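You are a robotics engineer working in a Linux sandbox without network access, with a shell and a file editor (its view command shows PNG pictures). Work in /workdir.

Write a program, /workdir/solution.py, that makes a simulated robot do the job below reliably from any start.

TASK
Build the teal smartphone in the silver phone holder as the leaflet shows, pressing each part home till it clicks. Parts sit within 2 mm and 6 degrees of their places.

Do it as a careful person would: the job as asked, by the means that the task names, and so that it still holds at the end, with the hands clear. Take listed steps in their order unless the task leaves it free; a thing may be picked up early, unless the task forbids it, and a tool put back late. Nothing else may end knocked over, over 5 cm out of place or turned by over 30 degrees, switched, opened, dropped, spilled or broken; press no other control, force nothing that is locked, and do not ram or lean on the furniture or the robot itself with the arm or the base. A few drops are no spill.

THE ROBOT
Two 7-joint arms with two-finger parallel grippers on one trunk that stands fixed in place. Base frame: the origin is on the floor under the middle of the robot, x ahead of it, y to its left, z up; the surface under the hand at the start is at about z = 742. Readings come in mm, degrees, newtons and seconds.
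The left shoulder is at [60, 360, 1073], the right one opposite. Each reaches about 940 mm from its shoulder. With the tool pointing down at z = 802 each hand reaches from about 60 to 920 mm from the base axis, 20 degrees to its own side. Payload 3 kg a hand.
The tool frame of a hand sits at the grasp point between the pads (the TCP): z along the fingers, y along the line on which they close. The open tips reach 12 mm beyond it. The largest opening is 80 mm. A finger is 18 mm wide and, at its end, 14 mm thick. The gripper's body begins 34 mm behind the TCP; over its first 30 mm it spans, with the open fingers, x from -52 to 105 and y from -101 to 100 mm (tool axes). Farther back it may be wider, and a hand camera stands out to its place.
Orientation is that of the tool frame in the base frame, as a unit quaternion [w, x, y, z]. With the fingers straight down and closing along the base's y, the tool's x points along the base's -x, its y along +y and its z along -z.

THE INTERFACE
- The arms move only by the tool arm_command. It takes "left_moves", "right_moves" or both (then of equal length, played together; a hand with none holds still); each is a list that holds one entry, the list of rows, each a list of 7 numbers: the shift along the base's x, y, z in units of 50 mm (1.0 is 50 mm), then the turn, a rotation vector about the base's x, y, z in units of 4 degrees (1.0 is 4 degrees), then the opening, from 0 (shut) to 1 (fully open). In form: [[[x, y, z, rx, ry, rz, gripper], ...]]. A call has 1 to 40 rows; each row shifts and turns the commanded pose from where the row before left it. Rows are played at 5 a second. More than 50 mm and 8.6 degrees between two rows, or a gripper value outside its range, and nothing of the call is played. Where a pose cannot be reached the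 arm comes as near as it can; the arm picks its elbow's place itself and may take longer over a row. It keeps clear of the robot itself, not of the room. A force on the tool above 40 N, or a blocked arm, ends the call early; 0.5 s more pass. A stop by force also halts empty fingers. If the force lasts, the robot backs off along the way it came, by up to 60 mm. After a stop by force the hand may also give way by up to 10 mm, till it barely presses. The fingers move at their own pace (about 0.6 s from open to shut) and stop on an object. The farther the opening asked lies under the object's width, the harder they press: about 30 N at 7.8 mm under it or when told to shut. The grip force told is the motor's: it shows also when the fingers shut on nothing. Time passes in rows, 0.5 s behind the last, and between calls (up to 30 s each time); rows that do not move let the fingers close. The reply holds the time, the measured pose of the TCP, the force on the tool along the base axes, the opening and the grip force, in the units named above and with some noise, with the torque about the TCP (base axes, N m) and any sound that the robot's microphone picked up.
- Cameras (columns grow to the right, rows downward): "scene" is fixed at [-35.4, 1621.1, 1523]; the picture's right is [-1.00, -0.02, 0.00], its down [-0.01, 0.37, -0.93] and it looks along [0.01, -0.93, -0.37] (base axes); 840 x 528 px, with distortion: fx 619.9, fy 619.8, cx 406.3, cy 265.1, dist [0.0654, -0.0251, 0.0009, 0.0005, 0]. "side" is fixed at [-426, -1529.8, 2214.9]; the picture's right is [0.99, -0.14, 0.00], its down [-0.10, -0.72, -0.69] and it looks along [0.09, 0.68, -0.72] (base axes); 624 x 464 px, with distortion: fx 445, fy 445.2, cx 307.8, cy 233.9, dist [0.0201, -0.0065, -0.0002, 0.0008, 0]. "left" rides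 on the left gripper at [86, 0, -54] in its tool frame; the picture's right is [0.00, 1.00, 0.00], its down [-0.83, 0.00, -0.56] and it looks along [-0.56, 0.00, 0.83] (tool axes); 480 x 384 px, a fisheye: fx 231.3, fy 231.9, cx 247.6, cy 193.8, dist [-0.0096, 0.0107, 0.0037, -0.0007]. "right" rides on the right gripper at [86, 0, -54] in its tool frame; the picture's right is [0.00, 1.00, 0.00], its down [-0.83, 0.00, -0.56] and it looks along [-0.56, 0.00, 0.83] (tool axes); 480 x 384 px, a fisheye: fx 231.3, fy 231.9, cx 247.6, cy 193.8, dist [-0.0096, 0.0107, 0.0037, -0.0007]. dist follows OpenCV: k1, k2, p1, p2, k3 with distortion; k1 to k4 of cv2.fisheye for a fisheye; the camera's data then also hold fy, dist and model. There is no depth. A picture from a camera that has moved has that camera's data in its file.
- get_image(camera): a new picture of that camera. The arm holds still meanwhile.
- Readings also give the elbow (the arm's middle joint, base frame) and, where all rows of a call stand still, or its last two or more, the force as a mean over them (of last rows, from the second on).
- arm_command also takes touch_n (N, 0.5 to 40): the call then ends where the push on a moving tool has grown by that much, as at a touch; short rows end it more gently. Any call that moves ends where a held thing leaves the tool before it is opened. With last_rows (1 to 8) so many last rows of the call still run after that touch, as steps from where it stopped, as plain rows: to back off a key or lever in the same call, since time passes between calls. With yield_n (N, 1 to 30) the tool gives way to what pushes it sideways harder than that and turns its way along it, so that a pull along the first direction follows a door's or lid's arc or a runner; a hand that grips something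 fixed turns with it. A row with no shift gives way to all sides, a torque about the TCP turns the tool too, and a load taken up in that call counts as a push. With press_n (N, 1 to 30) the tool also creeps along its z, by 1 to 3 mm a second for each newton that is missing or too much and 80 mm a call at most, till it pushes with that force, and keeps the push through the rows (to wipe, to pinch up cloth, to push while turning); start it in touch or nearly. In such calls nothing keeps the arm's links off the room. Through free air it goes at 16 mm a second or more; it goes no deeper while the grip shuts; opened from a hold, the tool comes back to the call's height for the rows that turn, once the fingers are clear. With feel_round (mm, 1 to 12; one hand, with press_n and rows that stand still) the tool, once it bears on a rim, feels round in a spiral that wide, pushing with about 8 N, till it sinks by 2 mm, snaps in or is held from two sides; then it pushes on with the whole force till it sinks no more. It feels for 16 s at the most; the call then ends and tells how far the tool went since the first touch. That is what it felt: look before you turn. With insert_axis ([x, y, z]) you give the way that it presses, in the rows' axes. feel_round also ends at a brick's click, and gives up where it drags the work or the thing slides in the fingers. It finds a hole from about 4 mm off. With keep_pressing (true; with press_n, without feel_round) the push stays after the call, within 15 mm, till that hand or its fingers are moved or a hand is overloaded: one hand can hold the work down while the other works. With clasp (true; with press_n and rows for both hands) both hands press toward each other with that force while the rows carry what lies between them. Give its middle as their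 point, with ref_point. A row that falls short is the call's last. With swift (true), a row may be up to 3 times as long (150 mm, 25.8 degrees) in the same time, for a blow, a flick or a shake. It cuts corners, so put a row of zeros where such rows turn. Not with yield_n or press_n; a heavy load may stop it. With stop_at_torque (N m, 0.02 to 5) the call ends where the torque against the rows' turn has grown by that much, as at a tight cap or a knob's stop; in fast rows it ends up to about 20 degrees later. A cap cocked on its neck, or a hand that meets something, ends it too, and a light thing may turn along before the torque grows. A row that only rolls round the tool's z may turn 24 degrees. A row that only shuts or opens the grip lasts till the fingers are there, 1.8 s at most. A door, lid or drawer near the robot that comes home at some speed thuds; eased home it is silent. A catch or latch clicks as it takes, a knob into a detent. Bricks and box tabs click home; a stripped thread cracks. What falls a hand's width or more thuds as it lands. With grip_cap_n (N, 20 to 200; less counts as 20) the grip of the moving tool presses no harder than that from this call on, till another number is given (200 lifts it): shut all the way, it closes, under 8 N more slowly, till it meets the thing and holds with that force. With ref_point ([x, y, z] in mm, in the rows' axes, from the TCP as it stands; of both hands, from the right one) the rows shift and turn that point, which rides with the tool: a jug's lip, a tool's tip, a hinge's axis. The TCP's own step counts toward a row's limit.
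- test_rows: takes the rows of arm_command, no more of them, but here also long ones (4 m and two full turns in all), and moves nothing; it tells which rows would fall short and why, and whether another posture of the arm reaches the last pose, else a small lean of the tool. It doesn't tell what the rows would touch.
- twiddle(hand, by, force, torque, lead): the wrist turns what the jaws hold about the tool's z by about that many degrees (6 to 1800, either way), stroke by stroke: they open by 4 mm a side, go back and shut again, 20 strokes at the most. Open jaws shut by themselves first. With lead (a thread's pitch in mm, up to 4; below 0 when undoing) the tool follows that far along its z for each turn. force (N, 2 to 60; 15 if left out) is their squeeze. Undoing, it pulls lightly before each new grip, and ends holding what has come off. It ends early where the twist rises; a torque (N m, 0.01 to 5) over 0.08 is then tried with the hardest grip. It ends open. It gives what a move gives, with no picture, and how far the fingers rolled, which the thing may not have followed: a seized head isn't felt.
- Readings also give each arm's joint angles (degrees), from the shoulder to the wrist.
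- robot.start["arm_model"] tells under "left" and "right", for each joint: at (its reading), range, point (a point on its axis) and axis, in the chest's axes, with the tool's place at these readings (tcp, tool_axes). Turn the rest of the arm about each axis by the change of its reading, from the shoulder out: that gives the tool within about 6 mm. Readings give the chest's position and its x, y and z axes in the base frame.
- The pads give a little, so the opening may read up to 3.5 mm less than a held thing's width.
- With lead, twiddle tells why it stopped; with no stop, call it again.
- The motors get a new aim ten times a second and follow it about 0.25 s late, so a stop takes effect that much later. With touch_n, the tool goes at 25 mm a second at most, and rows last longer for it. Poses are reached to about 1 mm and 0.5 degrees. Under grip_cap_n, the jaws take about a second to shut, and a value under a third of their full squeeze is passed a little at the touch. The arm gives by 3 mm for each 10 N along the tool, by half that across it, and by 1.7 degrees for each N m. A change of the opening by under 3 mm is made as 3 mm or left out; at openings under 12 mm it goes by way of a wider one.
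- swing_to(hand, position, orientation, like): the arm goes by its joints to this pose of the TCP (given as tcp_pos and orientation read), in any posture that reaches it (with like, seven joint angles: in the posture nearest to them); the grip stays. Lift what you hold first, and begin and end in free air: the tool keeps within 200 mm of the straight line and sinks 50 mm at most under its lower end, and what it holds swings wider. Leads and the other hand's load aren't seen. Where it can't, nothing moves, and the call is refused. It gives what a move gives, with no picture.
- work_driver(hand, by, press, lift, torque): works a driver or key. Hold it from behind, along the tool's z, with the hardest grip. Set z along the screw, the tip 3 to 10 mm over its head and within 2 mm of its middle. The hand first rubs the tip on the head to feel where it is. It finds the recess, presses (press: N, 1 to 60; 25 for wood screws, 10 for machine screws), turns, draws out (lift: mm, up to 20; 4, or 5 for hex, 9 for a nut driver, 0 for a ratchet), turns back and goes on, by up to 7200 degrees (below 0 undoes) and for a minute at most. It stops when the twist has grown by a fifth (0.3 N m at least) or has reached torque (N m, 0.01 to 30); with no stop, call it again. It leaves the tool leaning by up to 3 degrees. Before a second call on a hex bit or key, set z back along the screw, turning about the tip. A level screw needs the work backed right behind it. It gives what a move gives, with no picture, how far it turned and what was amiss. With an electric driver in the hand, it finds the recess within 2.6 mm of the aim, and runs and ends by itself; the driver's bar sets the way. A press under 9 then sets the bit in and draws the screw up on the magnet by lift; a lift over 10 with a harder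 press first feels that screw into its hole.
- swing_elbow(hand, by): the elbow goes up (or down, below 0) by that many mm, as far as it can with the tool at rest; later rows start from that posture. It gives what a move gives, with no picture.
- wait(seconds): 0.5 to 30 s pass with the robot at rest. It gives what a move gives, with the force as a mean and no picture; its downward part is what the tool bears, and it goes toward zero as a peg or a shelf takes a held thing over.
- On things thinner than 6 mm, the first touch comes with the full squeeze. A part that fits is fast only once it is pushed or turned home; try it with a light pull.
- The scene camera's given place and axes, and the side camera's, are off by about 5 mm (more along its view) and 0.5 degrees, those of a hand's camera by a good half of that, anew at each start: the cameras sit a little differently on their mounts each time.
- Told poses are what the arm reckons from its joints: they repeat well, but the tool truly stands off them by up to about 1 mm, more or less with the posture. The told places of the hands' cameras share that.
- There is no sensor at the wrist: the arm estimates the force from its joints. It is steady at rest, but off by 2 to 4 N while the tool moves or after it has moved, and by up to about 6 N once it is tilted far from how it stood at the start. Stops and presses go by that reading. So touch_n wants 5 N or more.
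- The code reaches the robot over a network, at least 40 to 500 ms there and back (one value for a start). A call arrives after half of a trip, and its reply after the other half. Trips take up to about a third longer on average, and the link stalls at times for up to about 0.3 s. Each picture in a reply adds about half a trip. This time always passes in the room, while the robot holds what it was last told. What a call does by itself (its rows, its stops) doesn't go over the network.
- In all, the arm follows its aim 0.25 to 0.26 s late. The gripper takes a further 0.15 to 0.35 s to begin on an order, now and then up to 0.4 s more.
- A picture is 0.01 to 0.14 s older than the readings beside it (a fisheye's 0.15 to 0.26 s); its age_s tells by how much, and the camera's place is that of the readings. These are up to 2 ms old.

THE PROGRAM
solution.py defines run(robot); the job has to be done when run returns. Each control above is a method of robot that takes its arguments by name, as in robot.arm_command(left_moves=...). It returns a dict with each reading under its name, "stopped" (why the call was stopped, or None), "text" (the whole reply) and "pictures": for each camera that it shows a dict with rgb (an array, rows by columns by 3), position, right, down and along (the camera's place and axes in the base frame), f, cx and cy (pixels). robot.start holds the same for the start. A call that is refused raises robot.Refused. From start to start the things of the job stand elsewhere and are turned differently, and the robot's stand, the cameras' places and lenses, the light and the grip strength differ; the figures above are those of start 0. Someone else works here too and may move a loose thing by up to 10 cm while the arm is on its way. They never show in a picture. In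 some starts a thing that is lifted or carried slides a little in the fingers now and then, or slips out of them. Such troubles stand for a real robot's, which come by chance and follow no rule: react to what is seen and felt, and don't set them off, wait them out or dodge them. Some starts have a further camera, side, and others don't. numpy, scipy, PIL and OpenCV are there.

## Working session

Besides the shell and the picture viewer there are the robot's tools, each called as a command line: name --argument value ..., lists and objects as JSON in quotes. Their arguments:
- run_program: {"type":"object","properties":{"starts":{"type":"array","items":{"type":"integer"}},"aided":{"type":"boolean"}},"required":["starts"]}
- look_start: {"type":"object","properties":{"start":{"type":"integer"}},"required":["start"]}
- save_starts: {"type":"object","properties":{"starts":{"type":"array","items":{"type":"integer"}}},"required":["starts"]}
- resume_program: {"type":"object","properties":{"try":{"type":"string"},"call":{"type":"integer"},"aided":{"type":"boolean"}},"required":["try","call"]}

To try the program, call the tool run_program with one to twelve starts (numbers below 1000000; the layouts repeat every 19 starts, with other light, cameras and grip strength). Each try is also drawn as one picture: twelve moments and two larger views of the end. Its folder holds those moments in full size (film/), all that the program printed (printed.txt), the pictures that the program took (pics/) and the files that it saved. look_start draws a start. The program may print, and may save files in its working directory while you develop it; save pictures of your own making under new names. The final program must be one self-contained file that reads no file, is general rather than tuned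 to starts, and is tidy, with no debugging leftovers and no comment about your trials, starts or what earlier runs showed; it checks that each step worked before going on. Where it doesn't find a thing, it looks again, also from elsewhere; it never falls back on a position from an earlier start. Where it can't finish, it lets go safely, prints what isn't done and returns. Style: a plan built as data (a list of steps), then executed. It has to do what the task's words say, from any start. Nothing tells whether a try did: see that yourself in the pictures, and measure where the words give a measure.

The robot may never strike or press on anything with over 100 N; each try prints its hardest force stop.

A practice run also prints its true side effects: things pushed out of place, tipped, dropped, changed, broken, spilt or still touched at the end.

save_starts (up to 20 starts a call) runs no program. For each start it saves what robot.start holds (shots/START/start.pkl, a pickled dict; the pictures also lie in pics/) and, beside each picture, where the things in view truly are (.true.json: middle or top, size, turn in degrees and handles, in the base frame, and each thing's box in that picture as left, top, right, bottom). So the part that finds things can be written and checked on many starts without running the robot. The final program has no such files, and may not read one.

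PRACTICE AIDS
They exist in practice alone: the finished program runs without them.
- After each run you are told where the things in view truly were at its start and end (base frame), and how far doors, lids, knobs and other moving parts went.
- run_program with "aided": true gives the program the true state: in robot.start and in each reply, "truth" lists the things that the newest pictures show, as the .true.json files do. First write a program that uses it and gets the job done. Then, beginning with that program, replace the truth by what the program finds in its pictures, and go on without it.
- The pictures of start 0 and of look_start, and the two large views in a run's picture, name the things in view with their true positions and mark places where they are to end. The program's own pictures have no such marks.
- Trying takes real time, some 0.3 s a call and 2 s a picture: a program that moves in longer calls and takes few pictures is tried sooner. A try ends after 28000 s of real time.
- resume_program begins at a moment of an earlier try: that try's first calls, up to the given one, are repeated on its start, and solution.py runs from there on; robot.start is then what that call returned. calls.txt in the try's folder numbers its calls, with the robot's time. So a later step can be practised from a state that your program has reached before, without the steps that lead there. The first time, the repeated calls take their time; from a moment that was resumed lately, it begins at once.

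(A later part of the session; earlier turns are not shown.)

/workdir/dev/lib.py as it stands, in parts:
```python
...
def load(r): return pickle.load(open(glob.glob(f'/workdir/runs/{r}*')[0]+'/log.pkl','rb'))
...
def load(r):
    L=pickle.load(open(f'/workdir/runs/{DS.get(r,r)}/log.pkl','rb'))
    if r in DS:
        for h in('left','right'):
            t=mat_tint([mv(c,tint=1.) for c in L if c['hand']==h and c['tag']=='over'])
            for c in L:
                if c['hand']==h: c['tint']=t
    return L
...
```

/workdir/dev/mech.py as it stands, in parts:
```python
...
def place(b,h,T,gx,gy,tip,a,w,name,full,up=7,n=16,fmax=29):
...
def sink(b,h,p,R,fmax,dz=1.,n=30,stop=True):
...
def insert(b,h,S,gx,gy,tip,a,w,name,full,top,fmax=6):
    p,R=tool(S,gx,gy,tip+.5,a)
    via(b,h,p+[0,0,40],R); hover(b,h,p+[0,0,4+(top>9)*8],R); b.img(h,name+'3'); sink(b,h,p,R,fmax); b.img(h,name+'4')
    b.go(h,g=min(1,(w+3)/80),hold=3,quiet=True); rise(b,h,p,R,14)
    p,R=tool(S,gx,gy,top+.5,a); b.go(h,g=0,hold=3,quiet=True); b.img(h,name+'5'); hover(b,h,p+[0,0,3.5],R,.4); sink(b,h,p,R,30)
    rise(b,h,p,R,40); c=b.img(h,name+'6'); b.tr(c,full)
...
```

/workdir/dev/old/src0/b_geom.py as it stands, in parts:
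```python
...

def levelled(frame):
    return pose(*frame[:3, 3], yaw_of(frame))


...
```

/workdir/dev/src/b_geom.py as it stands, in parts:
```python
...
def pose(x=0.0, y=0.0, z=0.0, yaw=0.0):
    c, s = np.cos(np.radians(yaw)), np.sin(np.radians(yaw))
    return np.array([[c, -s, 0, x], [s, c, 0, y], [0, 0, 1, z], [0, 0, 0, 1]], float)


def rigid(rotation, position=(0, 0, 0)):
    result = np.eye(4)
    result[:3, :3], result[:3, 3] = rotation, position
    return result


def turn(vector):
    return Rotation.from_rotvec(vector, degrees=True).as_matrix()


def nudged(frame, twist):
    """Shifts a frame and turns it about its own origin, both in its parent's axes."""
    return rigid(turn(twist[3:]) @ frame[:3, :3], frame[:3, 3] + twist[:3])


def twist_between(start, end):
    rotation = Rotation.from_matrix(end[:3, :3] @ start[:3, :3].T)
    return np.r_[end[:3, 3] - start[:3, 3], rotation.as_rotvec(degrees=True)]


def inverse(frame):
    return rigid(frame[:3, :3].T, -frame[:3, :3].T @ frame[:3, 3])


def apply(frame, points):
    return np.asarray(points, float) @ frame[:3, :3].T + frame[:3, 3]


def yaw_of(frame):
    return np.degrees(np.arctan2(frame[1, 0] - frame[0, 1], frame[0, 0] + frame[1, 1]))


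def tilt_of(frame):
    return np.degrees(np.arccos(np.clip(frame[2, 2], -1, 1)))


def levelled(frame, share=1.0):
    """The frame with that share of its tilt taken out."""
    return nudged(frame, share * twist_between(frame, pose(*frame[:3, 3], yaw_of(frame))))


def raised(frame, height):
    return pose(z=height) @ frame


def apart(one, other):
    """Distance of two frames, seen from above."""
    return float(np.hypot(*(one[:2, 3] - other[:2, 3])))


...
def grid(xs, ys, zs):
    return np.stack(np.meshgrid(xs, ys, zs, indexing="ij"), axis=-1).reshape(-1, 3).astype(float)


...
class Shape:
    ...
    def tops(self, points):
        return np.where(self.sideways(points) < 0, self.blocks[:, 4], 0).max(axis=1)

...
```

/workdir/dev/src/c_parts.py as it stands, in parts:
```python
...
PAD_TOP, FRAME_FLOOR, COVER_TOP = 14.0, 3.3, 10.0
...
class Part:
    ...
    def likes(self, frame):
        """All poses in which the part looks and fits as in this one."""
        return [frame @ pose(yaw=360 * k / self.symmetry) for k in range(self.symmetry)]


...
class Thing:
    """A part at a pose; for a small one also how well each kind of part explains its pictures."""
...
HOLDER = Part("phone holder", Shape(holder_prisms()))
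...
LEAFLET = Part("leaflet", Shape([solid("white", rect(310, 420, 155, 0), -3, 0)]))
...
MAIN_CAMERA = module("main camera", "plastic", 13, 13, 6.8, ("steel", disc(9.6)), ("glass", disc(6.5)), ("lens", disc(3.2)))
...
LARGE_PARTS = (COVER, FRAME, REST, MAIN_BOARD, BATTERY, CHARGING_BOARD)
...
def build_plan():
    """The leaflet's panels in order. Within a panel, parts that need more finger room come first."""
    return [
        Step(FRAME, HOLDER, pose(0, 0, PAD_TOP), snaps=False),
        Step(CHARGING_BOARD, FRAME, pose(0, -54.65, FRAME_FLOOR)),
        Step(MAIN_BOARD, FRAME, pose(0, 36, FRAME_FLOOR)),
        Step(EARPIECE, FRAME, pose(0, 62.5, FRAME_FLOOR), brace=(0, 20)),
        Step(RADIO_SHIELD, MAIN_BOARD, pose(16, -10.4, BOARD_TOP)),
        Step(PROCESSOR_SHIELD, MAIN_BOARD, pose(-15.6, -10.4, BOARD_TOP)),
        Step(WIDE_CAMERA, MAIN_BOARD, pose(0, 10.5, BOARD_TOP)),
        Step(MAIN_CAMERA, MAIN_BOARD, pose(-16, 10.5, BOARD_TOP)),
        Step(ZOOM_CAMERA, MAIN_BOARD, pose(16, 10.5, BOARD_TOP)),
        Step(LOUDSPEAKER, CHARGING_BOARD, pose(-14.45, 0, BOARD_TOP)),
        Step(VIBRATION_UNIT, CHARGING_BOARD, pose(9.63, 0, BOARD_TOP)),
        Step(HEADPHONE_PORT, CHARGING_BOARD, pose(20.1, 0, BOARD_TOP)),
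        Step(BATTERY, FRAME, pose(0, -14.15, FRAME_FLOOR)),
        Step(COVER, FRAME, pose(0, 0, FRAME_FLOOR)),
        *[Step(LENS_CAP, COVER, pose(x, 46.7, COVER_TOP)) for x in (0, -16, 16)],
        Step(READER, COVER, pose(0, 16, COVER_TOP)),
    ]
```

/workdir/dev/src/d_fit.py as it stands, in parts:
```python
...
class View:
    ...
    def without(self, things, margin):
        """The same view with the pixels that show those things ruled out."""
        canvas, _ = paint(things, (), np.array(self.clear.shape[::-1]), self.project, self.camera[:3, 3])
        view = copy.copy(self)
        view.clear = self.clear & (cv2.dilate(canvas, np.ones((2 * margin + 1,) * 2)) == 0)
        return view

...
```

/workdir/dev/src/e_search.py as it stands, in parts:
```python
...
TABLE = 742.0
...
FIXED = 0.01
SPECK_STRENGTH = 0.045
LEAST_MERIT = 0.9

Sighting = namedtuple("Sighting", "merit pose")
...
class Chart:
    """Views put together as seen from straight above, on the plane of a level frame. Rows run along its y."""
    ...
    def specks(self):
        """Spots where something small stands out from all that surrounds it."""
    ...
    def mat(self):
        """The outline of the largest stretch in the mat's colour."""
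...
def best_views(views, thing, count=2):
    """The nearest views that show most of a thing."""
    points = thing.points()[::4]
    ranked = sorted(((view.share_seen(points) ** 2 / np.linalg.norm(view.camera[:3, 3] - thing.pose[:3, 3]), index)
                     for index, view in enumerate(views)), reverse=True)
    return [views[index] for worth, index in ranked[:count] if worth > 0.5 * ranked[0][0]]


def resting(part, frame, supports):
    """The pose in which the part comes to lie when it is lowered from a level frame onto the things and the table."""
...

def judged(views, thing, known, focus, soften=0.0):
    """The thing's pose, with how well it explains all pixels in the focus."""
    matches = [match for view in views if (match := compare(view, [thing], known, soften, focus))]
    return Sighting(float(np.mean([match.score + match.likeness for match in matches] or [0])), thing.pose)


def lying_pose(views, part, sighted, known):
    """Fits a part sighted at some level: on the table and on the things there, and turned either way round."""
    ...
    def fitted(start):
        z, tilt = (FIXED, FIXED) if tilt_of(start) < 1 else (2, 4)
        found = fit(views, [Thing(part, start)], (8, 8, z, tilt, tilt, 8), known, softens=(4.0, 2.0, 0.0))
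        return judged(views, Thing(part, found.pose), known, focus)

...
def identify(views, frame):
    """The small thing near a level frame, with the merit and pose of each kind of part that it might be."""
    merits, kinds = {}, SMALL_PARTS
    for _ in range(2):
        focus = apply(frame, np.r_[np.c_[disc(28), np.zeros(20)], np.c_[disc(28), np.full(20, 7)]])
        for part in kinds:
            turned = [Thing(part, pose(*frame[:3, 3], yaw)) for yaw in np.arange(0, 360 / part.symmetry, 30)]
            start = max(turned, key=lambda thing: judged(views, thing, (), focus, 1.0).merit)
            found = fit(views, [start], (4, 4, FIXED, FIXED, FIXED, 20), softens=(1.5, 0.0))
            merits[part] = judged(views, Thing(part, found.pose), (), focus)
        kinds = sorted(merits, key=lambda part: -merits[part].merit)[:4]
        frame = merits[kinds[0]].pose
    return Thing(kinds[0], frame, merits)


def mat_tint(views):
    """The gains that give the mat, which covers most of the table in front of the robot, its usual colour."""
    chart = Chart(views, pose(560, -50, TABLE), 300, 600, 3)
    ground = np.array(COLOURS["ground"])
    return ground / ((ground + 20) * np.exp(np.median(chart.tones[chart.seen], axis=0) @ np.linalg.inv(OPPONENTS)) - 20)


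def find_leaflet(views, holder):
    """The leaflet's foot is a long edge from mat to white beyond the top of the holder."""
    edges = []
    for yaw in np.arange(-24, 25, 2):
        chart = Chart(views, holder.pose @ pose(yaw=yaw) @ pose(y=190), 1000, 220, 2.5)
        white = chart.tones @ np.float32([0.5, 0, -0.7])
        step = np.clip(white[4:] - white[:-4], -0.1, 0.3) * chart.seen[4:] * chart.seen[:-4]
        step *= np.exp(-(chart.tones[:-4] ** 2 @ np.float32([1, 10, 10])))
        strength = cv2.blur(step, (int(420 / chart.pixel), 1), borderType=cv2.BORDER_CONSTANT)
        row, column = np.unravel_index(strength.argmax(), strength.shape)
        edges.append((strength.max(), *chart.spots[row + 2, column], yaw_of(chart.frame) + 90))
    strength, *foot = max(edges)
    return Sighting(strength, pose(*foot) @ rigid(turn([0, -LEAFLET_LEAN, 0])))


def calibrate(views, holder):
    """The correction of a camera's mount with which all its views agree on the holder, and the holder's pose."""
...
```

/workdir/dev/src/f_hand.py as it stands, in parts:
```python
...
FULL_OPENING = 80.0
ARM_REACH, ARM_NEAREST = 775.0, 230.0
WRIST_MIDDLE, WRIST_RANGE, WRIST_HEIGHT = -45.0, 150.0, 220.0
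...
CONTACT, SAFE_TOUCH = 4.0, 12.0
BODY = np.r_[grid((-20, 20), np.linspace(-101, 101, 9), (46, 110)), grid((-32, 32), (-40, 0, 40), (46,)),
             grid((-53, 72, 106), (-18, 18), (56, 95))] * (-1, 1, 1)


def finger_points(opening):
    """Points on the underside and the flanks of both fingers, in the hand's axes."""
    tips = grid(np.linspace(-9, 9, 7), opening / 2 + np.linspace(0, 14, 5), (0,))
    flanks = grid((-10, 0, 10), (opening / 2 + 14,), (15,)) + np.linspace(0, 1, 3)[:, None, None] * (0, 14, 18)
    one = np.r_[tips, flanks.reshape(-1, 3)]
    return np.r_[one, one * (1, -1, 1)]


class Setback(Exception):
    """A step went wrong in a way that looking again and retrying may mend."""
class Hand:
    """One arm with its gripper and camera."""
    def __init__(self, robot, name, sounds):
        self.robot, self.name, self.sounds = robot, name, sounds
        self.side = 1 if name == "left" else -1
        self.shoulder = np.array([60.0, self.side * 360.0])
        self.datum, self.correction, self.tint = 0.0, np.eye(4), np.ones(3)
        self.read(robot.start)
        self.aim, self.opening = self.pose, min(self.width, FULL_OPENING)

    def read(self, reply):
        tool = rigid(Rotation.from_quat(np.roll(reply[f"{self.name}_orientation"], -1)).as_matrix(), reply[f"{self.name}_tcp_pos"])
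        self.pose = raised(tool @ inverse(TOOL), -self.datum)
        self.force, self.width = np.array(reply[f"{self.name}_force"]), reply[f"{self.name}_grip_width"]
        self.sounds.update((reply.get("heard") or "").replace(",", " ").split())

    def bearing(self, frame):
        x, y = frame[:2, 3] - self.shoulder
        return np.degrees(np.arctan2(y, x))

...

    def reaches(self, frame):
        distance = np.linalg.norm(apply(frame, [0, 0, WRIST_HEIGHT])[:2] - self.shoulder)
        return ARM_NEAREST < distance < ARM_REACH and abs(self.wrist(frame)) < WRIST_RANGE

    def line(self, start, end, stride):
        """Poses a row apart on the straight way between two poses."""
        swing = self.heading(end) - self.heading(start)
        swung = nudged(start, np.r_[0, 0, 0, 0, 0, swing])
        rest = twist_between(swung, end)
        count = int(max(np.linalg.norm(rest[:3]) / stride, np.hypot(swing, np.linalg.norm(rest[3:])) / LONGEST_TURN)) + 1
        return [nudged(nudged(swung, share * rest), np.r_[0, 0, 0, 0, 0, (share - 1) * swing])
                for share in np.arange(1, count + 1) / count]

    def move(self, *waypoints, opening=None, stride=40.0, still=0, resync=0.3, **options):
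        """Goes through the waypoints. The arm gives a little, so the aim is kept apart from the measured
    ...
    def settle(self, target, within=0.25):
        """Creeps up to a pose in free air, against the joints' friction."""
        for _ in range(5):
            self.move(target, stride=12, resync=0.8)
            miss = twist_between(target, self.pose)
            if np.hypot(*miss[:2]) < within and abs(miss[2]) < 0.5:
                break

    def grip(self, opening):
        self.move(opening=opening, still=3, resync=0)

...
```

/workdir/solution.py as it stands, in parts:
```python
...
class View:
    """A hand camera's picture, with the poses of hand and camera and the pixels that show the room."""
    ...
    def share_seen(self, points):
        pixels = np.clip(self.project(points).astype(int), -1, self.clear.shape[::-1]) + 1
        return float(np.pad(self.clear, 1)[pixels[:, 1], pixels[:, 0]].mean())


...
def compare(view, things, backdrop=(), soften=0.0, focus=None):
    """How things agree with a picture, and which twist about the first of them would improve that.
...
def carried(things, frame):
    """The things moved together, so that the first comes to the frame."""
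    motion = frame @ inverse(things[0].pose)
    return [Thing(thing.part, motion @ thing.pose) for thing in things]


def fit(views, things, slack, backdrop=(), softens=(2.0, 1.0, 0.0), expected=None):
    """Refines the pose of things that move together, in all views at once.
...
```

```bash
cd /workdir/dev; python - <<'E'
import re
def sub(f,a,b,n=1):
    s=open(f).read(); assert s.count(a)>=1,(f,a); open(f,'w').write(s.replace(a,b) if n==0 else s.replace(a,b,n))
sub('src/b_geom.py','''def levelled(frame, share=1.0):
    """The frame with that share of its tilt taken out."""
    return nudged(frame, share * twist_between(frame, pose(*frame[:3, 3], yaw_of(frame))))
''','''def levelled(frame):
    return pose(*frame[:3, 3], yaw_of(frame))
''')
sub('src/b_geom.py','''def apart(one''','''def at_height(frame, z):
    return raised(frame, z - frame[2, 3])


def apart(one''')
sub('src/c_parts.py','brace=(0, 20)','brace=(0, 24)')
sub('src/e_search.py','LEAST_MERIT = 0.9\n','')
sub('src/e_search.py','''def judged(views, thing, known, focus, soften=0.0):
    """The thing's pose, with how well it explains all pixels in the focus."""
    matches = [match for view in views if (match := compare(view, [thing], known, soften, focus))]
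    return Sighting(float(np.mean([match.score + match.likeness for match in matches] or [0])), thing.pose)
''','''def judged(views, things, known, focus, soften=0.0):
    """The first thing's pose, with how well the things explain all pixels in the focus."""
    matches = [match for view in views if (match := compare(view, things, known, soften, focus))]
    return Sighting(float(np.mean([match.score + match.likeness for match in matches] or [0])), things[0].pose)
''')
sub('src/e_search.py','judged(views, Thing(part, found.pose), known, focus)','judged(views, [Thing(part, found.pose)], known, focus)')
sub('src/e_search.py','judged(views, thing, (), focus, 1.0)','judged(views, [thing], (), focus, 1.0)')
sub('src/e_search.py','''            merits[part] = judged(views, Thing(part, found.pose), (), focus)
''','''            seen = np.mean([view.share_seen(apply(found.pose, part.shape.points)) for view in views])
            merits[part] = Sighting(seen * judged(views, [Thing(part, found.pose)], (), focus).merit, found.pose)
''')
sub('src/e_search.py','''def find_leaflet(''','''def find_holder(views):
    sightings = Chart(views, pose(600, -50, TABLE + 9), 560, 760, 3).sightings(HOLDER, [])[:3]
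    fits = [fit(views, [Thing(HOLDER, at_height(sighting.pose, TABLE))], (10, 10, FIXED, FIXED, FIXED, 8)) for sighting in sightings]
    return max([Sighting(0.0, None), *(Sighting(found.score + found.likeness, found.pose) for found in fits)], key=merit_of)


def find_leaflet(''')
s=open('src/f_hand.py').read()
s=s.replace('''BODY = np.r_[grid((-20, 20), np.linspace(-101, 101, 9), (46, 110)), grid((-32, 32), (-40, 0, 40), (46,)),
             grid((-53, 72, 106), (-18, 18), (56, 95))] * (-1, 1, 1)
''','''GIVE = 0.1
BODY = np.r_[grid((-20, 20), np.linspace(-101, 101, 9), (46, 110)), grid((-32, 32), (-40, 0, 40), (46,)),
             grid((-106, -72, 53), (-18, 18), (56, 95)), grid((-55, 55), (-55, 55), (140, 200, 260))]
''')
s=s.replace('''        self.datum, self.correction, self.tint = 0.0, np.eye(4), np.ones(3)
''','''        self.datum, self.correction, self.tint = 0.0, np.eye(4), np.ones(3)
        self.load, self.grip = None, None
''')
s=s.replace('''        self.sounds.update((reply.get("heard") or "").replace(",", " ").split())
''','''        self.listen(reply)

    def listen(self, reply):
        self.sounds.update((reply.get("heard") or "").replace(",", " ").split())
''')
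a=s.index('    def reaches(self'); b=s.index('    def line(self')
s=s[:a]+'''    def stretch(self, frame):
        return np.linalg.norm(apply(frame, [0, 0, WRIST_HEIGHT])[:2] - self.shoulder)

    def strain(self, frame):
        """Near 0 for a pose that is easily reached, infinite for one that is not reached."""
        stretch, wrist = self.stretch(frame), abs(self.wrist(frame))
        if not ARM_NEAREST < stretch < ARM_REACH or wrist > WRIST_RANGE:
            return np.inf
        return (stretch / ARM_REACH) ** 12 + (wrist / WRIST_RANGE) ** 4

    def posed(self, x, y, z, wrist):
        """The upright pose at a point with the wrist that far from its middle."""
        return pose(x, y, z, self.bearing(pose(x, y)) + self.side * (WRIST_MIDDLE + wrist))

'''+s[b:]
a=s.index('    def grip(self')
s=s[:a]+'''    def sink(self, target, force=CONTACT + 1, done=lambda: False):
        """Goes down in small steps till it is at the target, pushes with that force or is done.
        In touch it gives way to the sides. Tells how far above the target it ended."""
        rest, push = self.force, np.zeros(3)
        for _ in range(40):
            left = self.pose[2, 3] - target[2, 3]
            if left < 0.2 or push[2] > force or done():
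                break
            if push[2] > CONTACT:
                step = pose(*GIVE * push[:2], -2.0)
            else:
                step = pose(*0.7 * (target - self.pose)[:2, 3], -np.clip(left, 0.4, 1.2))
            self.move(step @ self.aim, resync=0)
            push = self.force - rest
        return self.pose[2, 3] - target[2, 3]

    def set_fingers(self, opening):
        self.move(opening=opening, still=3, resync=0)

    def look(self):
        reply = self.robot.get_image(camera=self.name)
        self.listen(reply)
        return View(reply["pictures"][self.name], self.pose, self.width, self.correction, self.tint)
'''
s=s.replace("abs(miss[2]) < 0.5","abs(miss[2]) < 0.4")
open('src/f_hand.py','w').write(s)
E
cat > src/g_bench.py <<'E'


# ---------------------------------------------------------------- what lies where

LEAST_MERIT, LEAST_GAIN = 0.55, 0.15
PROUD = 1.2
IN_PLACE = 1.3


class Bench:
    """The holder, the leaflet, the mat's outline, the parts built so far and the things that lie loose."""

    def __init__(self, holder, leaflet):
        self.holder, self.leaflet, self.mat = holder, leaflet, None
        self.built, self.loose = [], []

    def things(self, but=None):
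        return [thing for thing in (self.holder, *self.built, *self.loose) if thing is not but]

    def backdrop(self, but=None):
        """The things that others may lie on or be seen against."""
        return [thing for thing in self.things(but) if thing in self.built or not thing.part.small]

    def seat(self, step):
        return next(thing for thing in self.things() if thing.part is step.parent).pose @ step.place

    def offset(self, step, thing):
        """How far the thing is from the step's seat, its turn included."""
        lever = 0.5 * thing.part.shape.radius * (thing.part.symmetry < 5)
        misses = [twist_between(seat, thing.pose) for seat in thing.part.likes(self.seat(step))]
        return min(np.hypot(np.hypot(*miss[:2]), lever * np.radians(miss[5])) for miss in misses)

    def inside_mat(self, point):
        return cv2.pointPolygonTest(self.mat, tuple(map(float, point[:2])), True)

    def lying_on(self, base, but):
        return [thing for thing in self.loose if thing not in (base, but) and thing.pose[2, 3] > base.pose[2, 3] + 1.5
                and base.tops(apply(thing.pose, thing.part.shape.underside)).any()]

    def likeliest(self, part):
        """The loose thing that is known to be that part, or else the one that looks most like it."""
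        def odds(thing):
            return 2 * thing.merits[part].merit - thing.merits[thing.part].merit

        sure = [thing for thing in self.loose if thing.part is part and not thing.merits]
        unsure = [thing for thing in self.loose if part in thing.merits and odds(thing) > LEAST_MERIT / 2]
        if sure:
            return min(sure, key=lambda thing: apart(thing.pose, self.holder.pose))
        return max(unsure, key=odds, default=None)

    def chart(self, views, z, pixel):
        return Chart(views, pose(*self.holder.pose[:2, 3] + (30, 0), z), 620, 1000, pixel)

    def seek(self, views, chart, part):
        """Adds the part where the chart shows it best."""
        known = self.backdrop()
        sightings = [sighting for sighting in chart.sightings(part, known) if self.inside_mat(sighting.pose[:3, 3]) > -30][:2]
        fits = [lying_pose(views, part, sighting.pose, known) for sighting in sightings]
        if fits:
            best = np.argmax([found.merit + 3 * sighting.merit for found, sighting in zip(fits, sightings)])
            self.loose.append(Thing(part, fits[best].pose))

    def gather(self, views, around=None):
        """Adds the small things that the views show on the mat, everywhere or round one pose, and that are new."""
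        views = [view.without([self.leaflet, *self.backdrop()], 3) for view in views]
        chart = self.chart(views, TABLE + 3, 1.5) if around is None else Chart(views, pose(*around[:2, 3], TABLE + 3), 150, 150, 1.5)
        for spot in chart.specks():
            frame = pose(*spot[:2], TABLE)
            known = any(thing.part.small and apart(thing.pose, frame) < 9 for thing in self.loose)
            near = best_views(views, Thing(MAIN_CAMERA, frame))
            if near and not known and self.inside_mat(spot) > -25 and self.leaflet.gaps(spot[None])[0] > 0:
                thing = identify(near, frame)
                if thing.merits[thing.part].merit > LEAST_MERIT:
                    self.loose.append(thing)

    def sight_phone(self, views, loose):
        """Refits the holder with the phone in it, and then the phone, which has a little play there."""
        views = [view.without([loose], 2) for view in views]
        group = [self.holder, *self.built]
        self.holder, *self.built = carried(group, fit(views, group, (2, 2, FIXED, FIXED, FIXED, 1), softens=(1.5, 0.0)).pose)
        if self.built:
            found = fit(views, self.built, (0.4, 0.4, FIXED, FIXED, FIXED, 0.3), [self.holder], (0.0,), raised(self.holder.pose, PAD_TOP))
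            self.built = carried(self.built, found.pose)

    def measure(self, views, thing):
        """Settles what a loose thing is and how it lies, from two close views. Tells whether it is there at all."""
        if self.holder.gaps(thing.pose[None, :3, 3] * (1, 1, 0))[0] < 0:
            self.sight_phone(views, thing)
        others = self.backdrop(thing)
        if thing.merits:
            found = identify([view.without([self.leaflet, *others], 3) for view in views], thing.pose)
            thing.part, thing.pose, thing.merits = found.part, found.pose, {}
        part = thing.part
        tilt = FIXED if part.small or tilt_of(thing.pose) < 1 else 4
        turns = (0, 90) if part.small and part.symmetry == 2 else (0,)
        fits = [fit(views, [Thing(part, thing.pose @ pose(yaw=yaw))], (4, 4, 1.5, tilt, tilt, 8), others) for yaw in turns]
        focus = np.concatenate([apply(found.pose, part.shape.points * (1.2, 1.2, 1)) for found in fits])
        merit, thing.pose = max((judged(views, [Thing(part, found.pose)], others, focus) for found in fits), key=merit_of)
        if merit < LEAST_MERIT or merit < judged(views, others, (), focus).merit + LEAST_GAIN:
            self.loose.remove(thing)
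        elif part.small and thing.pose[2, 3] < TABLE + 2.5:
            thing.pose = at_height(thing.pose, TABLE)
        self.gather(views, thing.pose)
        return thing in self.loose


# ---------------------------------------------------------------- where the hands go

HOVER, SURVEY, OVERVIEW = TABLE + 45, TABLE + 145, TABLE + 310
BODY_ROOM, PICK_ROOM, SEAT_ROOM = 25.0, 2.5, 1.6
FINGER_HALF, FINGER_THICKNESS = 9.0, 14.0
RELEASE, NARROWEST = 3.5, 12.5
SHIFTS = (0, -1, 1, -2, 2, -3.2, 3.2, -4.5, 4.5)
LEANS = (0, -10, 10, -18, 18)

# The hold is the hand's pose in the part's axes; the landing is how the part will be turned on its seat.
Grip = namedtuple("Grip", "cost hold width opening landing", defaults=(None,))


def clearance(frames, points, things):
    """For each pose of a hand, how far its points stay from the things and the table."""
    frames = np.asarray(frames)
    placed = (points @ frames[:, :3, :3].transpose(0, 2, 1) + frames[:, None, :3, 3]).reshape(-1, 3)
    gaps = 2 * (placed[:, 2] - TABLE) + PICK_ROOM
    for thing in things:
        near = np.linalg.norm(placed - thing.pose[:3, 3], axis=1) < thing.part.shape.radius + BODY_ROOM
        if near.any():
            gaps[near] = np.minimum(gaps[near], thing.gaps(placed[near]))
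    return gaps.reshape(len(frames), -1).min(axis=1)


def holds(part, tips, leans):
    """The ways to hold a part, each with its cost and the width between the fingers."""
    handle = part.handle
    for yaw, shift, tip, lean in itertools.product(handle.yaws, SHIFTS, tips, leans):
        edge = np.sign(lean) * FINGER_HALF
        hold = pose(handle.x, handle.y, tip, yaw) @ pose(x=shift + edge / 3) @ rigid(turn([0, lean, 0])) @ pose(x=-edge)
        cost = 0.12 * abs(shift) + 0.5 * (tip - tips[0]) + 0.3 * abs(lean)
        yield cost, hold, handle.width if yaw % 180 else handle.length


class Planner:
    """Chooses poses and ways for the hands that keep clear of the things on the bench."""

    def __init__(self, bench):
        self.bench = bench

    def room(self, frames):
        return clearance([at_height(frame, max(frame[2, 3], HOVER)) for frame in frames], BODY, [self.bench.leaflet]).min()

    def drawn_back(self, frame, distance):
        return pose(*-distance * levelled(self.bench.leaflet.pose)[:2, 0]) @ frame

    def way(self, hand, target):
        """Waypoints to above a target: up and across, as far in front of the leaflet as need be."""
        up, over = (at_height(frame, max(hand.aim[2, 3], target[2, 3], HOVER)) for frame in (hand.aim, target))
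        least = min(BODY_ROOM, self.room([up, over]) - 2)
        for back in range(0, 280, 40):
            way = [up, self.drawn_back(up, back), self.drawn_back(over, back), over]
            if self.room([frame for start, end in zip(way, way[1:]) for frame in hand.line(start, end, 20)]) > least:
                break
        return way

    def station(self, hand, frame):
        """The frame, drawn towards the shoulder and back from the leaflet as far as the hand needs."""
        while hand.stretch(frame) > ARM_REACH - 15:
            frame = pose(*(hand.shoulder - frame[:2, 3]) / 100) @ frame
        while self.room([frame]) < BODY_ROOM:
            frame = self.drawn_back(frame, 5)
        return frame

    def close_stations(self, hand, thing):
        """Two poses above a thing, a quarter turn apart."""
        x, y, z = thing.pose[:3, 3]
        stations = [self.station(hand, hand.posed(x, y, max(HOVER, z + 35), wrist)) for wrist in range(-120, 121, 30)]
        return min([*zip(stations, stations[3:]), *zip(stations[3:], stations)],
                   key=lambda pair: sum(apart(one, thing.pose) for one in pair) + 0.05 * abs(hand.wrist(pair[0]) - hand.wrist(hand.aim)))

    def hindrance(self, hand, frames, openings, things, wanted):
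        """What speaks against each pose: strain, and too little room for the fingers or the gripper's body."""
        fingers = clearance(frames, np.concatenate([finger_points(opening) for opening in openings]), [self.bench.leaflet, *things])
        body = clearance(frames, BODY, [self.bench.leaflet, *things])
        cost = 2 * np.maximum(wanted - fingers, 0) + 0.1 * np.maximum(BODY_ROOM - body, 0) + [hand.strain(frame) for frame in frames]
        return np.where((fingers > 0.1) & (body > 0), cost, np.inf)

    def grips(self, hand, thing, tips, leans=(0,)):
        """For each way to hold the thing, the best grip on it as it lies."""
        others, turns = self.bench.things(thing), thing.part.likes(np.eye(4))
        for cost, hold, width in holds(thing.part, tips, leans):
            options = []
            for spare, penalty in ((8, 0), (4, 1)):
                opening = max(width + spare, NARROWEST)
                costs = self.hindrance(hand, [thing.pose @ like @ hold for like in turns], (width, opening), others, PICK_ROOM)
                options.append(Grip(cost + penalty + costs.min(), turns[costs.argmin()] @ hold, width, opening))
            best = min(options, key=lambda grip: grip.cost)
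            if np.isfinite(best.cost):
                yield best

    def seating_grip(self, hand, thing, step):
        """The best grip with which the hand can both take the thing and lay it on its seat, or None."""
        handle, turns = thing.part.handle, thing.part.likes(np.eye(4))
        seat = raised(self.bench.seat(step), PROUD * step.snaps)
        options = []
        for grip in self.grips(hand, thing, np.arange(handle.low, max(handle.top - 2, handle.low + 0.1), 0.8)):
            openings = (grip.width, max(grip.width + RELEASE, NARROWEST))
            costs = self.hindrance(hand, [seat @ like @ grip.hold for like in turns], openings, self.bench.things(thing), SEAT_ROOM)
            options.append(grip._replace(cost=grip.cost + costs.min(), landing=turns[costs.argmin()]))
        return min((grip for grip in options if np.isfinite(grip.cost)), key=lambda grip: grip.cost, default=None)

    def any_grip(self, hand, thing):
        """The best grip for just moving the thing elsewhere, or None."""
        handle = thing.part.handle
        tips = np.arange(0.4 if thing.part.small else handle.low, handle.top - 1, 1.2)
        return min(self.grips(hand, thing, tips, LEANS), key=lambda grip: grip.cost, default=None)

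    def free_spot(self, hands, hand, near, hold=np.eye(4)):
        """A pose for the hand on bare mat near a frame, within all hands' reach, with room for its load and fingers."""
        points = finger_points(hand.width + 20)
        if hand.load:
            points = np.r_[points, apply(inverse(hold), hand.load.part.shape.underside[::3])]
        spots = grid(np.arange(-200, 200, 20), np.arange(-400, 400, 20), [0]) + (*self.bench.holder.pose[:2, 3], TABLE)
        spots = [pose(*spot) for spot in spots if all(one.stretch(pose(*spot)) < ARM_REACH - 50 for one in hands)]
        tilt = inverse(levelled(hold)) @ hold
        for room in (24, 12):
            for spot, wrist in itertools.product(sorted(spots, key=lambda spot: apart(spot, near)), (45, -45, 0, 90)):
                frame = hand.posed(*spot[:2, 3], TABLE + hold[2, 3], wrist) @ tilt
                flat = apply(frame, points) * (1, 1, 0) + (0, 0, TABLE)
                if (min(map(self.bench.inside_mat, flat[::5])) > room and self.room([frame]) > 3 * room and np.isfinite(hand.strain(frame))
                        and all(thing.gaps(flat).min() > room for thing in self.bench.things(hand.load))):
                    return frame
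        raise Setback("the mat has no free spot")

    def press_pose(self, hand, step, thing):
        """The hand's pose with its fingertips on the part when that is home, and their opening."""
        handle, seat = step.part.handle, self.bench.seat(step)
        top = seat @ pose(handle.x, handle.y, handle.top)
        if step.brace:
            span = step.place[1, 3] - step.brace[1]
            options, opening = [(0, 0, -span / 2, yaw) for yaw in (0, 180)], span - FINGER_THICKNESS
        else:
            shifts = itertools.product(np.arange(-4.5, 5, 1.5), np.arange(-9, 10, 1.5), (0, 90, 180, 270))
            options, opening = [(0.1 * abs(x) + 0.07 * abs(y), *apply(pose(yaw=yaw), [x, y, 0])[:2], yaw) for x, y, yaw in shifts], 0
        frames = [top @ pose(x, y, 0, yaw) for _, x, y, yaw in options]
        things = [Thing(step.part, raised(seat, -1)), *self.bench.things(thing)]
        costs = self.hindrance(hand, [raised(frame, 0.2) for frame in frames], (opening,), things, SEAT_ROOM) + [one[0] for one in options]
        if not np.isfinite(costs.min()):
            raise Setback("there is no room to press it")
        return frames[costs.argmin()], opening
E
cat > src/h_builder.py <<'E'


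# ---------------------------------------------------------------- doing the job

ROUNDS_A_STEP = 14
LIGHT_PRESS, FIRM_PRESS, BRACED_PRESS = 8.0, 30.0, 37.0


class Builder:
    """Carries out the plan's steps with whichever hand suits, one hand at a time."""

    def __init__(self, robot):
        self.sounds = Counter()
        self.hands = [Hand(robot, name, self.sounds) for name in ("left", "right")]
        self.bench, self.planner, self.hand = None, None, None

    # Moving

    def use(self, hand):
        if hand is not self.hand:
            self.park()
        self.hand = hand

    def park(self):
        if self.hand:
            self.travel(pose(400, self.hand.side * 480, SURVEY + 60))
        self.hand = None

    def travel(self, target, opening=None):
        self.hand.move(*self.planner.way(self.hand, target), opening=opening)
        if target[2, 3] < HOVER:
            self.hand.move(target, stride=10, touch_n=SAFE_TOUCH)
        else:
            self.hand.move(target, still=1)

    def rise(self):
        self.hand.move(at_height(self.hand.aim, max(HOVER, self.hand.pose[2, 3])), stride=12)

    def look_from(self, station):
        self.travel(self.planner.station(self.hand, station), FULL_OPENING)
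        return self.hand.look()

    # Getting to know the bench

    def overview(self):
        """Finds the holder and the leaflet from high up."""
        views = []
        for hand in self.hands:
            hand.move(at_height(hand.aim, max(OVERVIEW, hand.aim[2, 3])), opening=FULL_OPENING)
        for stations in (((450, 200), (620, 200)), ((540, 320), (680, 320), (540, 150))):
            for hand in self.hands:
                own = []
                for x, y in stations:
                    hand.move(pose(x, hand.side * y, OVERVIEW), still=2)
                    own.append(hand.look())
                tint = mat_tint(own)
                hand.tint = hand.tint * tint
                for view in own:
                    view.rgb *= tint
                views += own
            holder = find_holder(views)
            if holder.merit > LEAST_MERIT:
                holder = Thing(HOLDER, holder.pose)
                return Bench(holder, Thing(LEAFLET, find_leaflet(views, holder).pose))
        raise Setback("the holder was not found")

    def calibrate_camera(self):
        """Looks at the holder from all sides to learn how the hand's camera truly sits."""
        hand, (x, y) = self.hand, self.bench.holder.pose[:2, 3]
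        stations = ((130, 135), (85, 135), (85, 55), (85, -35), (85, -125), (130, -125))
        views = [self.look_from(hand.posed(x, y, TABLE + height, wrist)) for height, wrist in stations]
        hand.correction, self.bench.holder.pose = calibrate(views, self.bench.holder)

    def survey(self, spots):
        """Views of the table from above those spots, each taken by the nearer hand."""
        views = []
        for hand in sorted(self.hands, key=lambda one: one is not self.hand):
            for spot in spots:
                if hand is min(self.hands, key=lambda one: one.stretch(pose(*spot))):
                    self.use(hand)
                    views.append(self.look_from(pose(*spot, SURVEY)).without([self.bench.leaflet], 4))
        return views

    def survey_all(self):
        rows = [[(x, y) for x in (-130, 20, 160)[::(-1) ** row]] for row, y in enumerate(range(-360, 361, 180))]
        return self.survey(self.bench.holder.pose[:2, 3] + np.concatenate(rows))

    def touch_mat(self):
        """Learns at which of its readings the fingertips meet the mat."""
        self.hand.set_fingers(0)
        spot = self.planner.free_spot(self.hands, self.hand, self.bench.holder.pose)
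        self.travel(raised(spot, 8))
        height = self.hand.sink(raised(spot, -6)) - 6
        self.rise()
        self.hand.datum += np.clip(height, -2, 2)

    def prepare(self):
        self.bench = self.overview()
        self.planner = Planner(self.bench)
        for self.hand in self.hands:
            self.park()
        for hand in self.hands:
            self.use(hand)
            self.calibrate_camera()
        views = self.survey_all()
        chart = self.bench.chart(views, TABLE + 9, 2.5)
        self.bench.mat = chart.mat()
        for part in LARGE_PARTS:
            self.bench.seek(views, chart, part)
        self.bench.gather(views)
        for hand in self.hands:
            self.use(hand)
            self.touch_mat()

    # Finding a part

    def examine(self, thing):
        """Looks at a loose thing from close by, with the hand that is to move it. Tells whether it is there."""
        def effort(hand):
            to_thing, to_phone = hand.stretch(thing.pose), hand.stretch(self.bench.holder.pose)
            return max(to_thing, to_phone) - 60 * (hand is self.hand) if max(to_thing, to_phone) < ARM_REACH - 15 else 1000 + to_thing

        self.use(min(self.hands, key=effort))
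        return self.bench.measure([self.look_from(station) for station in self.planner.close_stations(self.hand, thing)], thing)

    def search(self, part, around):
        """Looks for a part round the place where it was last seen, or else everywhere."""
        if around is None:
            views = self.survey_all()
        else:
            views = self.survey(around[:2, 3] + [(-20, -70), (-20, 70), (90, 0)])
        if part.small:
            self.bench.gather(views)
        else:
            self.bench.seek(views, self.bench.chart(views, TABLE + 9, 2.5), part)

    def locate(self, part):
        """The part as it lies now, measured from close by."""
        for _ in range(12):
            thing = self.bench.likeliest(part)
            if thing is None:
                self.search(part, None)
            elif not self.examine(thing):
                self.search(part, thing.pose)
            elif thing.part is part:
                return thing
        raise Setback("it was not found")

    # Handling a part

    def pick(self, thing, grip):
        hand, target = self.hand, thing.pose @ grip.hold
        above = raised(target, thing.part.handle.top - grip.hold[2, 3] + 2.5)
        self.travel(raised(above, 3), grip.opening)
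        hand.settle(above)
        if thing.pose[2, 3] == TABLE:
            tips = apply(target, finger_points(grip.opening))[:, 2].min() - TABLE
            excess = hand.sink(raised(target, -tips - 4)) - 4
            if excess > 2.2:
                raise Setback("a finger landed on something")
            hand.settle(raised(target, excess))
        elif hand.sink(target) > 1:
            raise Setback("a finger landed on something")
        hand.set_fingers(0)
        if not -3.5 < hand.width - grip.width < 0.8:
            hand.set_fingers(grip.opening)
            raise Setback("the fingers did not close on it squarely")
        hand.load, hand.grip = thing, grip
        self.rise()

    def release(self):
        hand = self.hand
        hand.load.pose = hand.pose @ inverse(hand.grip.hold)
        hand.set_fingers(max(hand.grip.width + RELEASE, NARROWEST))
        hand.load = None
        self.rise()

    def put_down(self):
        hand, thing = self.hand, self.hand.load
        spot = self.planner.free_spot(self.hands, hand, hand.pose, hand.grip.hold)
        self.travel(raised(spot, 8))
        hand.sink(raised(spot, -4))
        self.release()
        thing.pose = at_height(levelled(thing.pose), TABLE)

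    def set_aside(self, thing):
        grip = self.planner.any_grip(self.hand, thing)
        if grip is None:
            raise Setback(f"there is no way to grip the {thing.part.name}")
        self.pick(thing, grip)
        self.put_down()

    def check_hold(self):
        """Looks at the phone and at how the load sits between the fingers."""
        hand, part = self.hand, self.hand.load.part
        view, held = hand.look(), Thing(part, hand.pose @ inverse(hand.grip.hold))
        self.bench.sight_phone([view], held)
        slack = (1.5, 1.5, FIXED, FIXED, FIXED, FIXED) if part.small else (2, 2, FIXED, FIXED, FIXED, 2)
        found = fit([view], [held], slack, self.bench.backdrop(hand.load))
        if apart(found.pose, held.pose) > 3:
            raise Setback("it slid in the fingers")
        hand.grip = hand.grip._replace(hold=inverse(found.pose) @ hand.pose)

    def lay(self, step):
        """Carries the load to its seat and lets go of it there."""
        def target():
            return raised(self.bench.seat(step), PROUD * step.snaps) @ hand.grip.landing @ hand.grip.hold

        hand = self.hand
        beside = [at_height(target(), HOVER) @ pose(y=side * 60 * (not step.part.small)) for side in (-1, 1)]
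        self.travel(self.planner.station(hand, min(beside, key=hand.stretch)))
        self.check_hold()
        self.travel(raised(target(), 9))
        hand.settle(raised(target(), 5), 0.15)
        hand.sink(target())
        self.release()

    def press(self, step, thing):
        """Presses the part down on its seat. Tells whether it went home."""
        def snaps():
            return self.sounds["snap"] - self.sounds["pop"]

        hand, before = self.hand, snaps()
        target, opening = self.planner.press_pose(hand, step, thing)
        self.travel(raised(target, 7), opening)
        hand.settle(raised(target, 3.5), 0.5)
        force = BRACED_PRESS if step.brace else FIRM_PRESS if step.snaps else LIGHT_PRESS
        height = hand.sink(raised(target, -3), force, lambda: snaps() > before) - 3
        self.rise()
        return snaps() > before if step.snaps else abs(height) < 1.2

    def free_hand(self):
        """After a setback: puts down what the hand still holds, or notes where it was lost."""
        hand = self.hand
        if hand and hand.load and hand.width < hand.grip.width - 4:
            below = levelled(hand.pose @ inverse(hand.grip.hold))
            hand.load.pose = resting(hand.load.part, below, self.bench.backdrop(hand.load))
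            hand.load = None
        if hand:
            self.rise()
        if hand and hand.load:
            self.put_down()

    def advance(self, step, may_press):
        """Does the next thing that the step needs. Tells whether the part is home, or None if it was only moved."""
        bench, thing = self.bench, self.locate(step.part)
        if may_press and bench.offset(step, thing) < IN_PLACE:
            home = self.press(step, thing)
            if home:
                bench.loose.remove(thing)
                bench.built.append(Thing(step.part, bench.seat(step)))
            return home
        obstacles = bench.lying_on(thing, None) + bench.lying_on(bench.holder, thing)
        if obstacles:
            if self.examine(obstacles[0]):
                self.set_aside(obstacles[0])
            return None
        lies_flat = tilt_of(thing.pose) < 4 and bench.inside_mat(thing.pose[:3, 3]) > 8
        grip = self.planner.seating_grip(self.hand, thing, step) if lies_flat else None
        if grip is None:
            self.set_aside(thing)
        else:
            self.pick(thing, grip)
            self.lay(step)
        return None

    def do(self, step):
        home = None
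        for _ in range(ROUNDS_A_STEP):
            try:
                self.free_hand()
                home = self.advance(step, may_press=home is None)
            except Setback as setback:
                print(f"{step.part.name}: {setback}; trying again")
            if home:
                return
        raise Setback(f"the {step.part.name} did not go home")

    def finish(self):
        self.free_hand()
        self.park()


def run(robot):
    builder, steps = Builder(robot), build_plan()
    try:
        builder.prepare()
        while steps:
            builder.do(steps[0])
            steps.pop(0)
    except (Setback, robot.Refused) as trouble:
        print(f"Giving up: {trouble}")
    builder.finish()
    print("Not fitted: " + ", ".join(step.part.name for step in steps) if steps else "The phone is built.")
E
cat > tail_log.py <<'E'


import pickle,time,traceback; np.set_printoptions(suppress=True,linewidth=220)
LOG=[]; EV=[]; STATE={}; T0=time.time()
def sh(T): return np.r_[T[:3,3],yaw_of(T),tilt_of(T)].round(1).tolist()
def ev(*a): EV.append('%d '%len(LOG)+' '.join(str(x) for x in a))
def wrap(cls,name,after,before=None):
    f=getattr(cls,name)
    def g(self,*a,**k):
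        b=before(self,*a,**k) if before else None
        try: r=f(self,*a,**k)
        except Setback as e: ev('  !',name,e); raise
        after(self,r,b,*a,**k); return r
    setattr(cls,name,g)
def snap_bench():
    b=STATE['b'].bench
    return b and dict(holder=b.holder.pose,leaflet=b.leaflet.pose,mat=b.mat,built=[(t.part.name,t.pose) for t in b.built],loose=[(t.part.name,t.pose,{p.name:m for p,m in t.merits.items()}) for t in b.loose])
def _look(self):
    reply=self.robot.get_image(camera=self.name); self.listen(reply); c=dict(reply['pictures'][self.name])
    c['rgb']=cv2.imencode('.png',c['rgb'])[1]
    c.update(hand=self.name,H=self.pose,w=self.width,truth=reply.get('truth'),X=self.correction,tint=self.tint,bench=snap_bench(),step=STATE.get('step'),
             tag=traceback.extract_stack(limit=5)[-2].name+'/'+'/'.join(f.name for f in traceback.extract_stack(limit=5)[:-2]),load=self.load and (self.load.part.name,self.grip.hold,self.grip.landing),datum=self.datum)
    LOG.append(c); return View(reply['pictures'][self.name],self.pose,self.width,self.correction,self.tint)
Hand.look=_look
_read=Hand.read
def _rd(self,reply):
    _read(self,reply); STATE['clock']=reply.get('clock'); STATE['n']=STATE.get('n',0)+1
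    if 'trace' in STATE: STATE['trace'].append((self.pose[2,3],self.force.copy(),reply.get('heard'),self.pose[:2,3]))
    elif reply.get('heard'): ev('  heard',reply['heard'])
Hand.read=_rd
def _sb(self,target,*a,**k): STATE['trace']=[]; return self.force.copy()
def _sa(self,r,f0,target,*a,**k):
    t=STATE.pop('trace'); ev('   sink',' '.join('%.1f/%.0f%s'%(z-target[2,3],F[2]-f0[2],h or '') for z,F,h,_ in t[-9:]),'xy',(self.pose-target)[:2,3].round(1),'F',(self.force-f0)[:2].round(0))
wrap(Hand,'sink',_sa,_sb)
_judged=judged
def judged(*a,**k):
    r=_judged(*a,**k); STATE['j']=(STATE.get('j',[])+[round(r.merit,2)])[-3:]; return r
def _ma(self,r,b,views,thing):
    st=STATE['stepobj']; rel=inverse(self.seat(st))@thing.pose
    tr=[t for t in (LOG[-1]['truth'] or []) if t['name'].endswith(thing.part.name)]
    tr=min(tr,key=lambda t:np.hypot(*(t['centre'][:2]-thing.pose[:2,3]))) if tr else None
    ev('  measure',STATE['b'].hand.name,b,'>',thing.part.name,r,STATE.get('jm'),sh(thing.pose) if apart(rel,np.eye(4))>8 else ('SEAT',sh(rel),'off %.2f'%self.offset(st,thing)),tr and (tr['centre'][:2],tr['foot_top_z'][0],tr['yaw'],tr['tilt']) or '')
wrap(Bench,'measure',_ma,lambda s,v,t:t.part.name[:6])
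def _gb(s,*a,**k): STATE['jm']=STATE.get('j'); return len(s.loose)
wrap(Bench,'gather',lambda s,r,n,*a,**k: len(s.loose)>n and ev('  gather',[(t.part.name[:6],*t.pose[:2,3].round().tolist(),round(float(t.merits[t.part].merit),2)) for t in s.loose[n:]]),_gb)
wrap(Bench,'seek',lambda s,r,n,v,c,p: ev('  seek',p.name,s.loose and sh(s.loose[-1].pose)))
wrap(Bench,'sight_phone',lambda s,r,b,*a: ev('   phone',twist_between(b,s.holder.pose)[[0,1,5]].round(2),s.built and twist_between(s.holder.pose,s.built[0].pose)[[0,1,5]].round(2)),lambda s,*a:s.holder.pose)
wrap(Builder,'pick',lambda s,r,b,t,g: ev('  pick',t.part.name,'cost %.1f'%g.cost,'hold',sh(g.hold),'seatyaw',g.landing is not None and round(yaw_of(g.landing@g.hold)),g.width,g.opening,'w',s.hand.width))
wrap(Builder,'check_hold',lambda s,r,b: ev('   hold',twist_between(inverse(b),inverse(s.hand.grip.hold)).round(2)),lambda s:s.hand.grip.hold)
wrap(Builder,'put_down',lambda s,r,b: ev('  put down',sh(s.hand.pose)))
wrap(Builder,'touch_mat',lambda s,r,b: ev('datum',s.hand.name,round(s.hand.datum,2)))
wrap(Builder,'calibrate_camera',lambda s,r,b: ev('cal',s.hand.name,twist_between(np.eye(4),s.hand.correction).round(2),sh(s.bench.holder.pose),sh(s.bench.leaflet.pose)))
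wrap(Planner,'press_pose',lambda s,r,b,h,st,t: ev('  press',sh(inverse(s.bench.seat(st))@r[0]),r[1]))
wrap(Hand,'move',lambda *a,**k:None)
def _db(s,st): STATE['step']=st.part.name; STATE['stepobj']=st; ev('==',st.part.name,'t',STATE['clock'],'real %.0f'%(time.time()-T0),'n',STATE['n']); STATE['k']=len(LOG)
wrap(Builder,'do',lambda s,r,b,st: SUM.append('%s:%d'%(st.part.name[:4],len(LOG)-STATE['k'])),_db); SUM=[]
_init=Builder.__init__
def _in(self,robot): STATE['b']=self; _init(self,robot)
Builder.__init__=_in
_run=run
def run(robot):
    try: _run(robot)
    finally:
        print(' '.join(SUM),dict(STATE['b'].sounds),'t',STATE['clock'],'real %.0f'%(time.time()-T0))
        open('events.txt','w').write('\n'.join(EV)+'\n'); pickle.dump(LOG,open('log.pkl','wb'))
E
cat src/*.py tail_log.py > ../solution.py; python -c "
import sys; sys.path.insert(0,'/workdir'); import solution"; python -m pyflakes ../solution.py 2>&1 | head
```

```text
python3.13: No module named pyflakes
```

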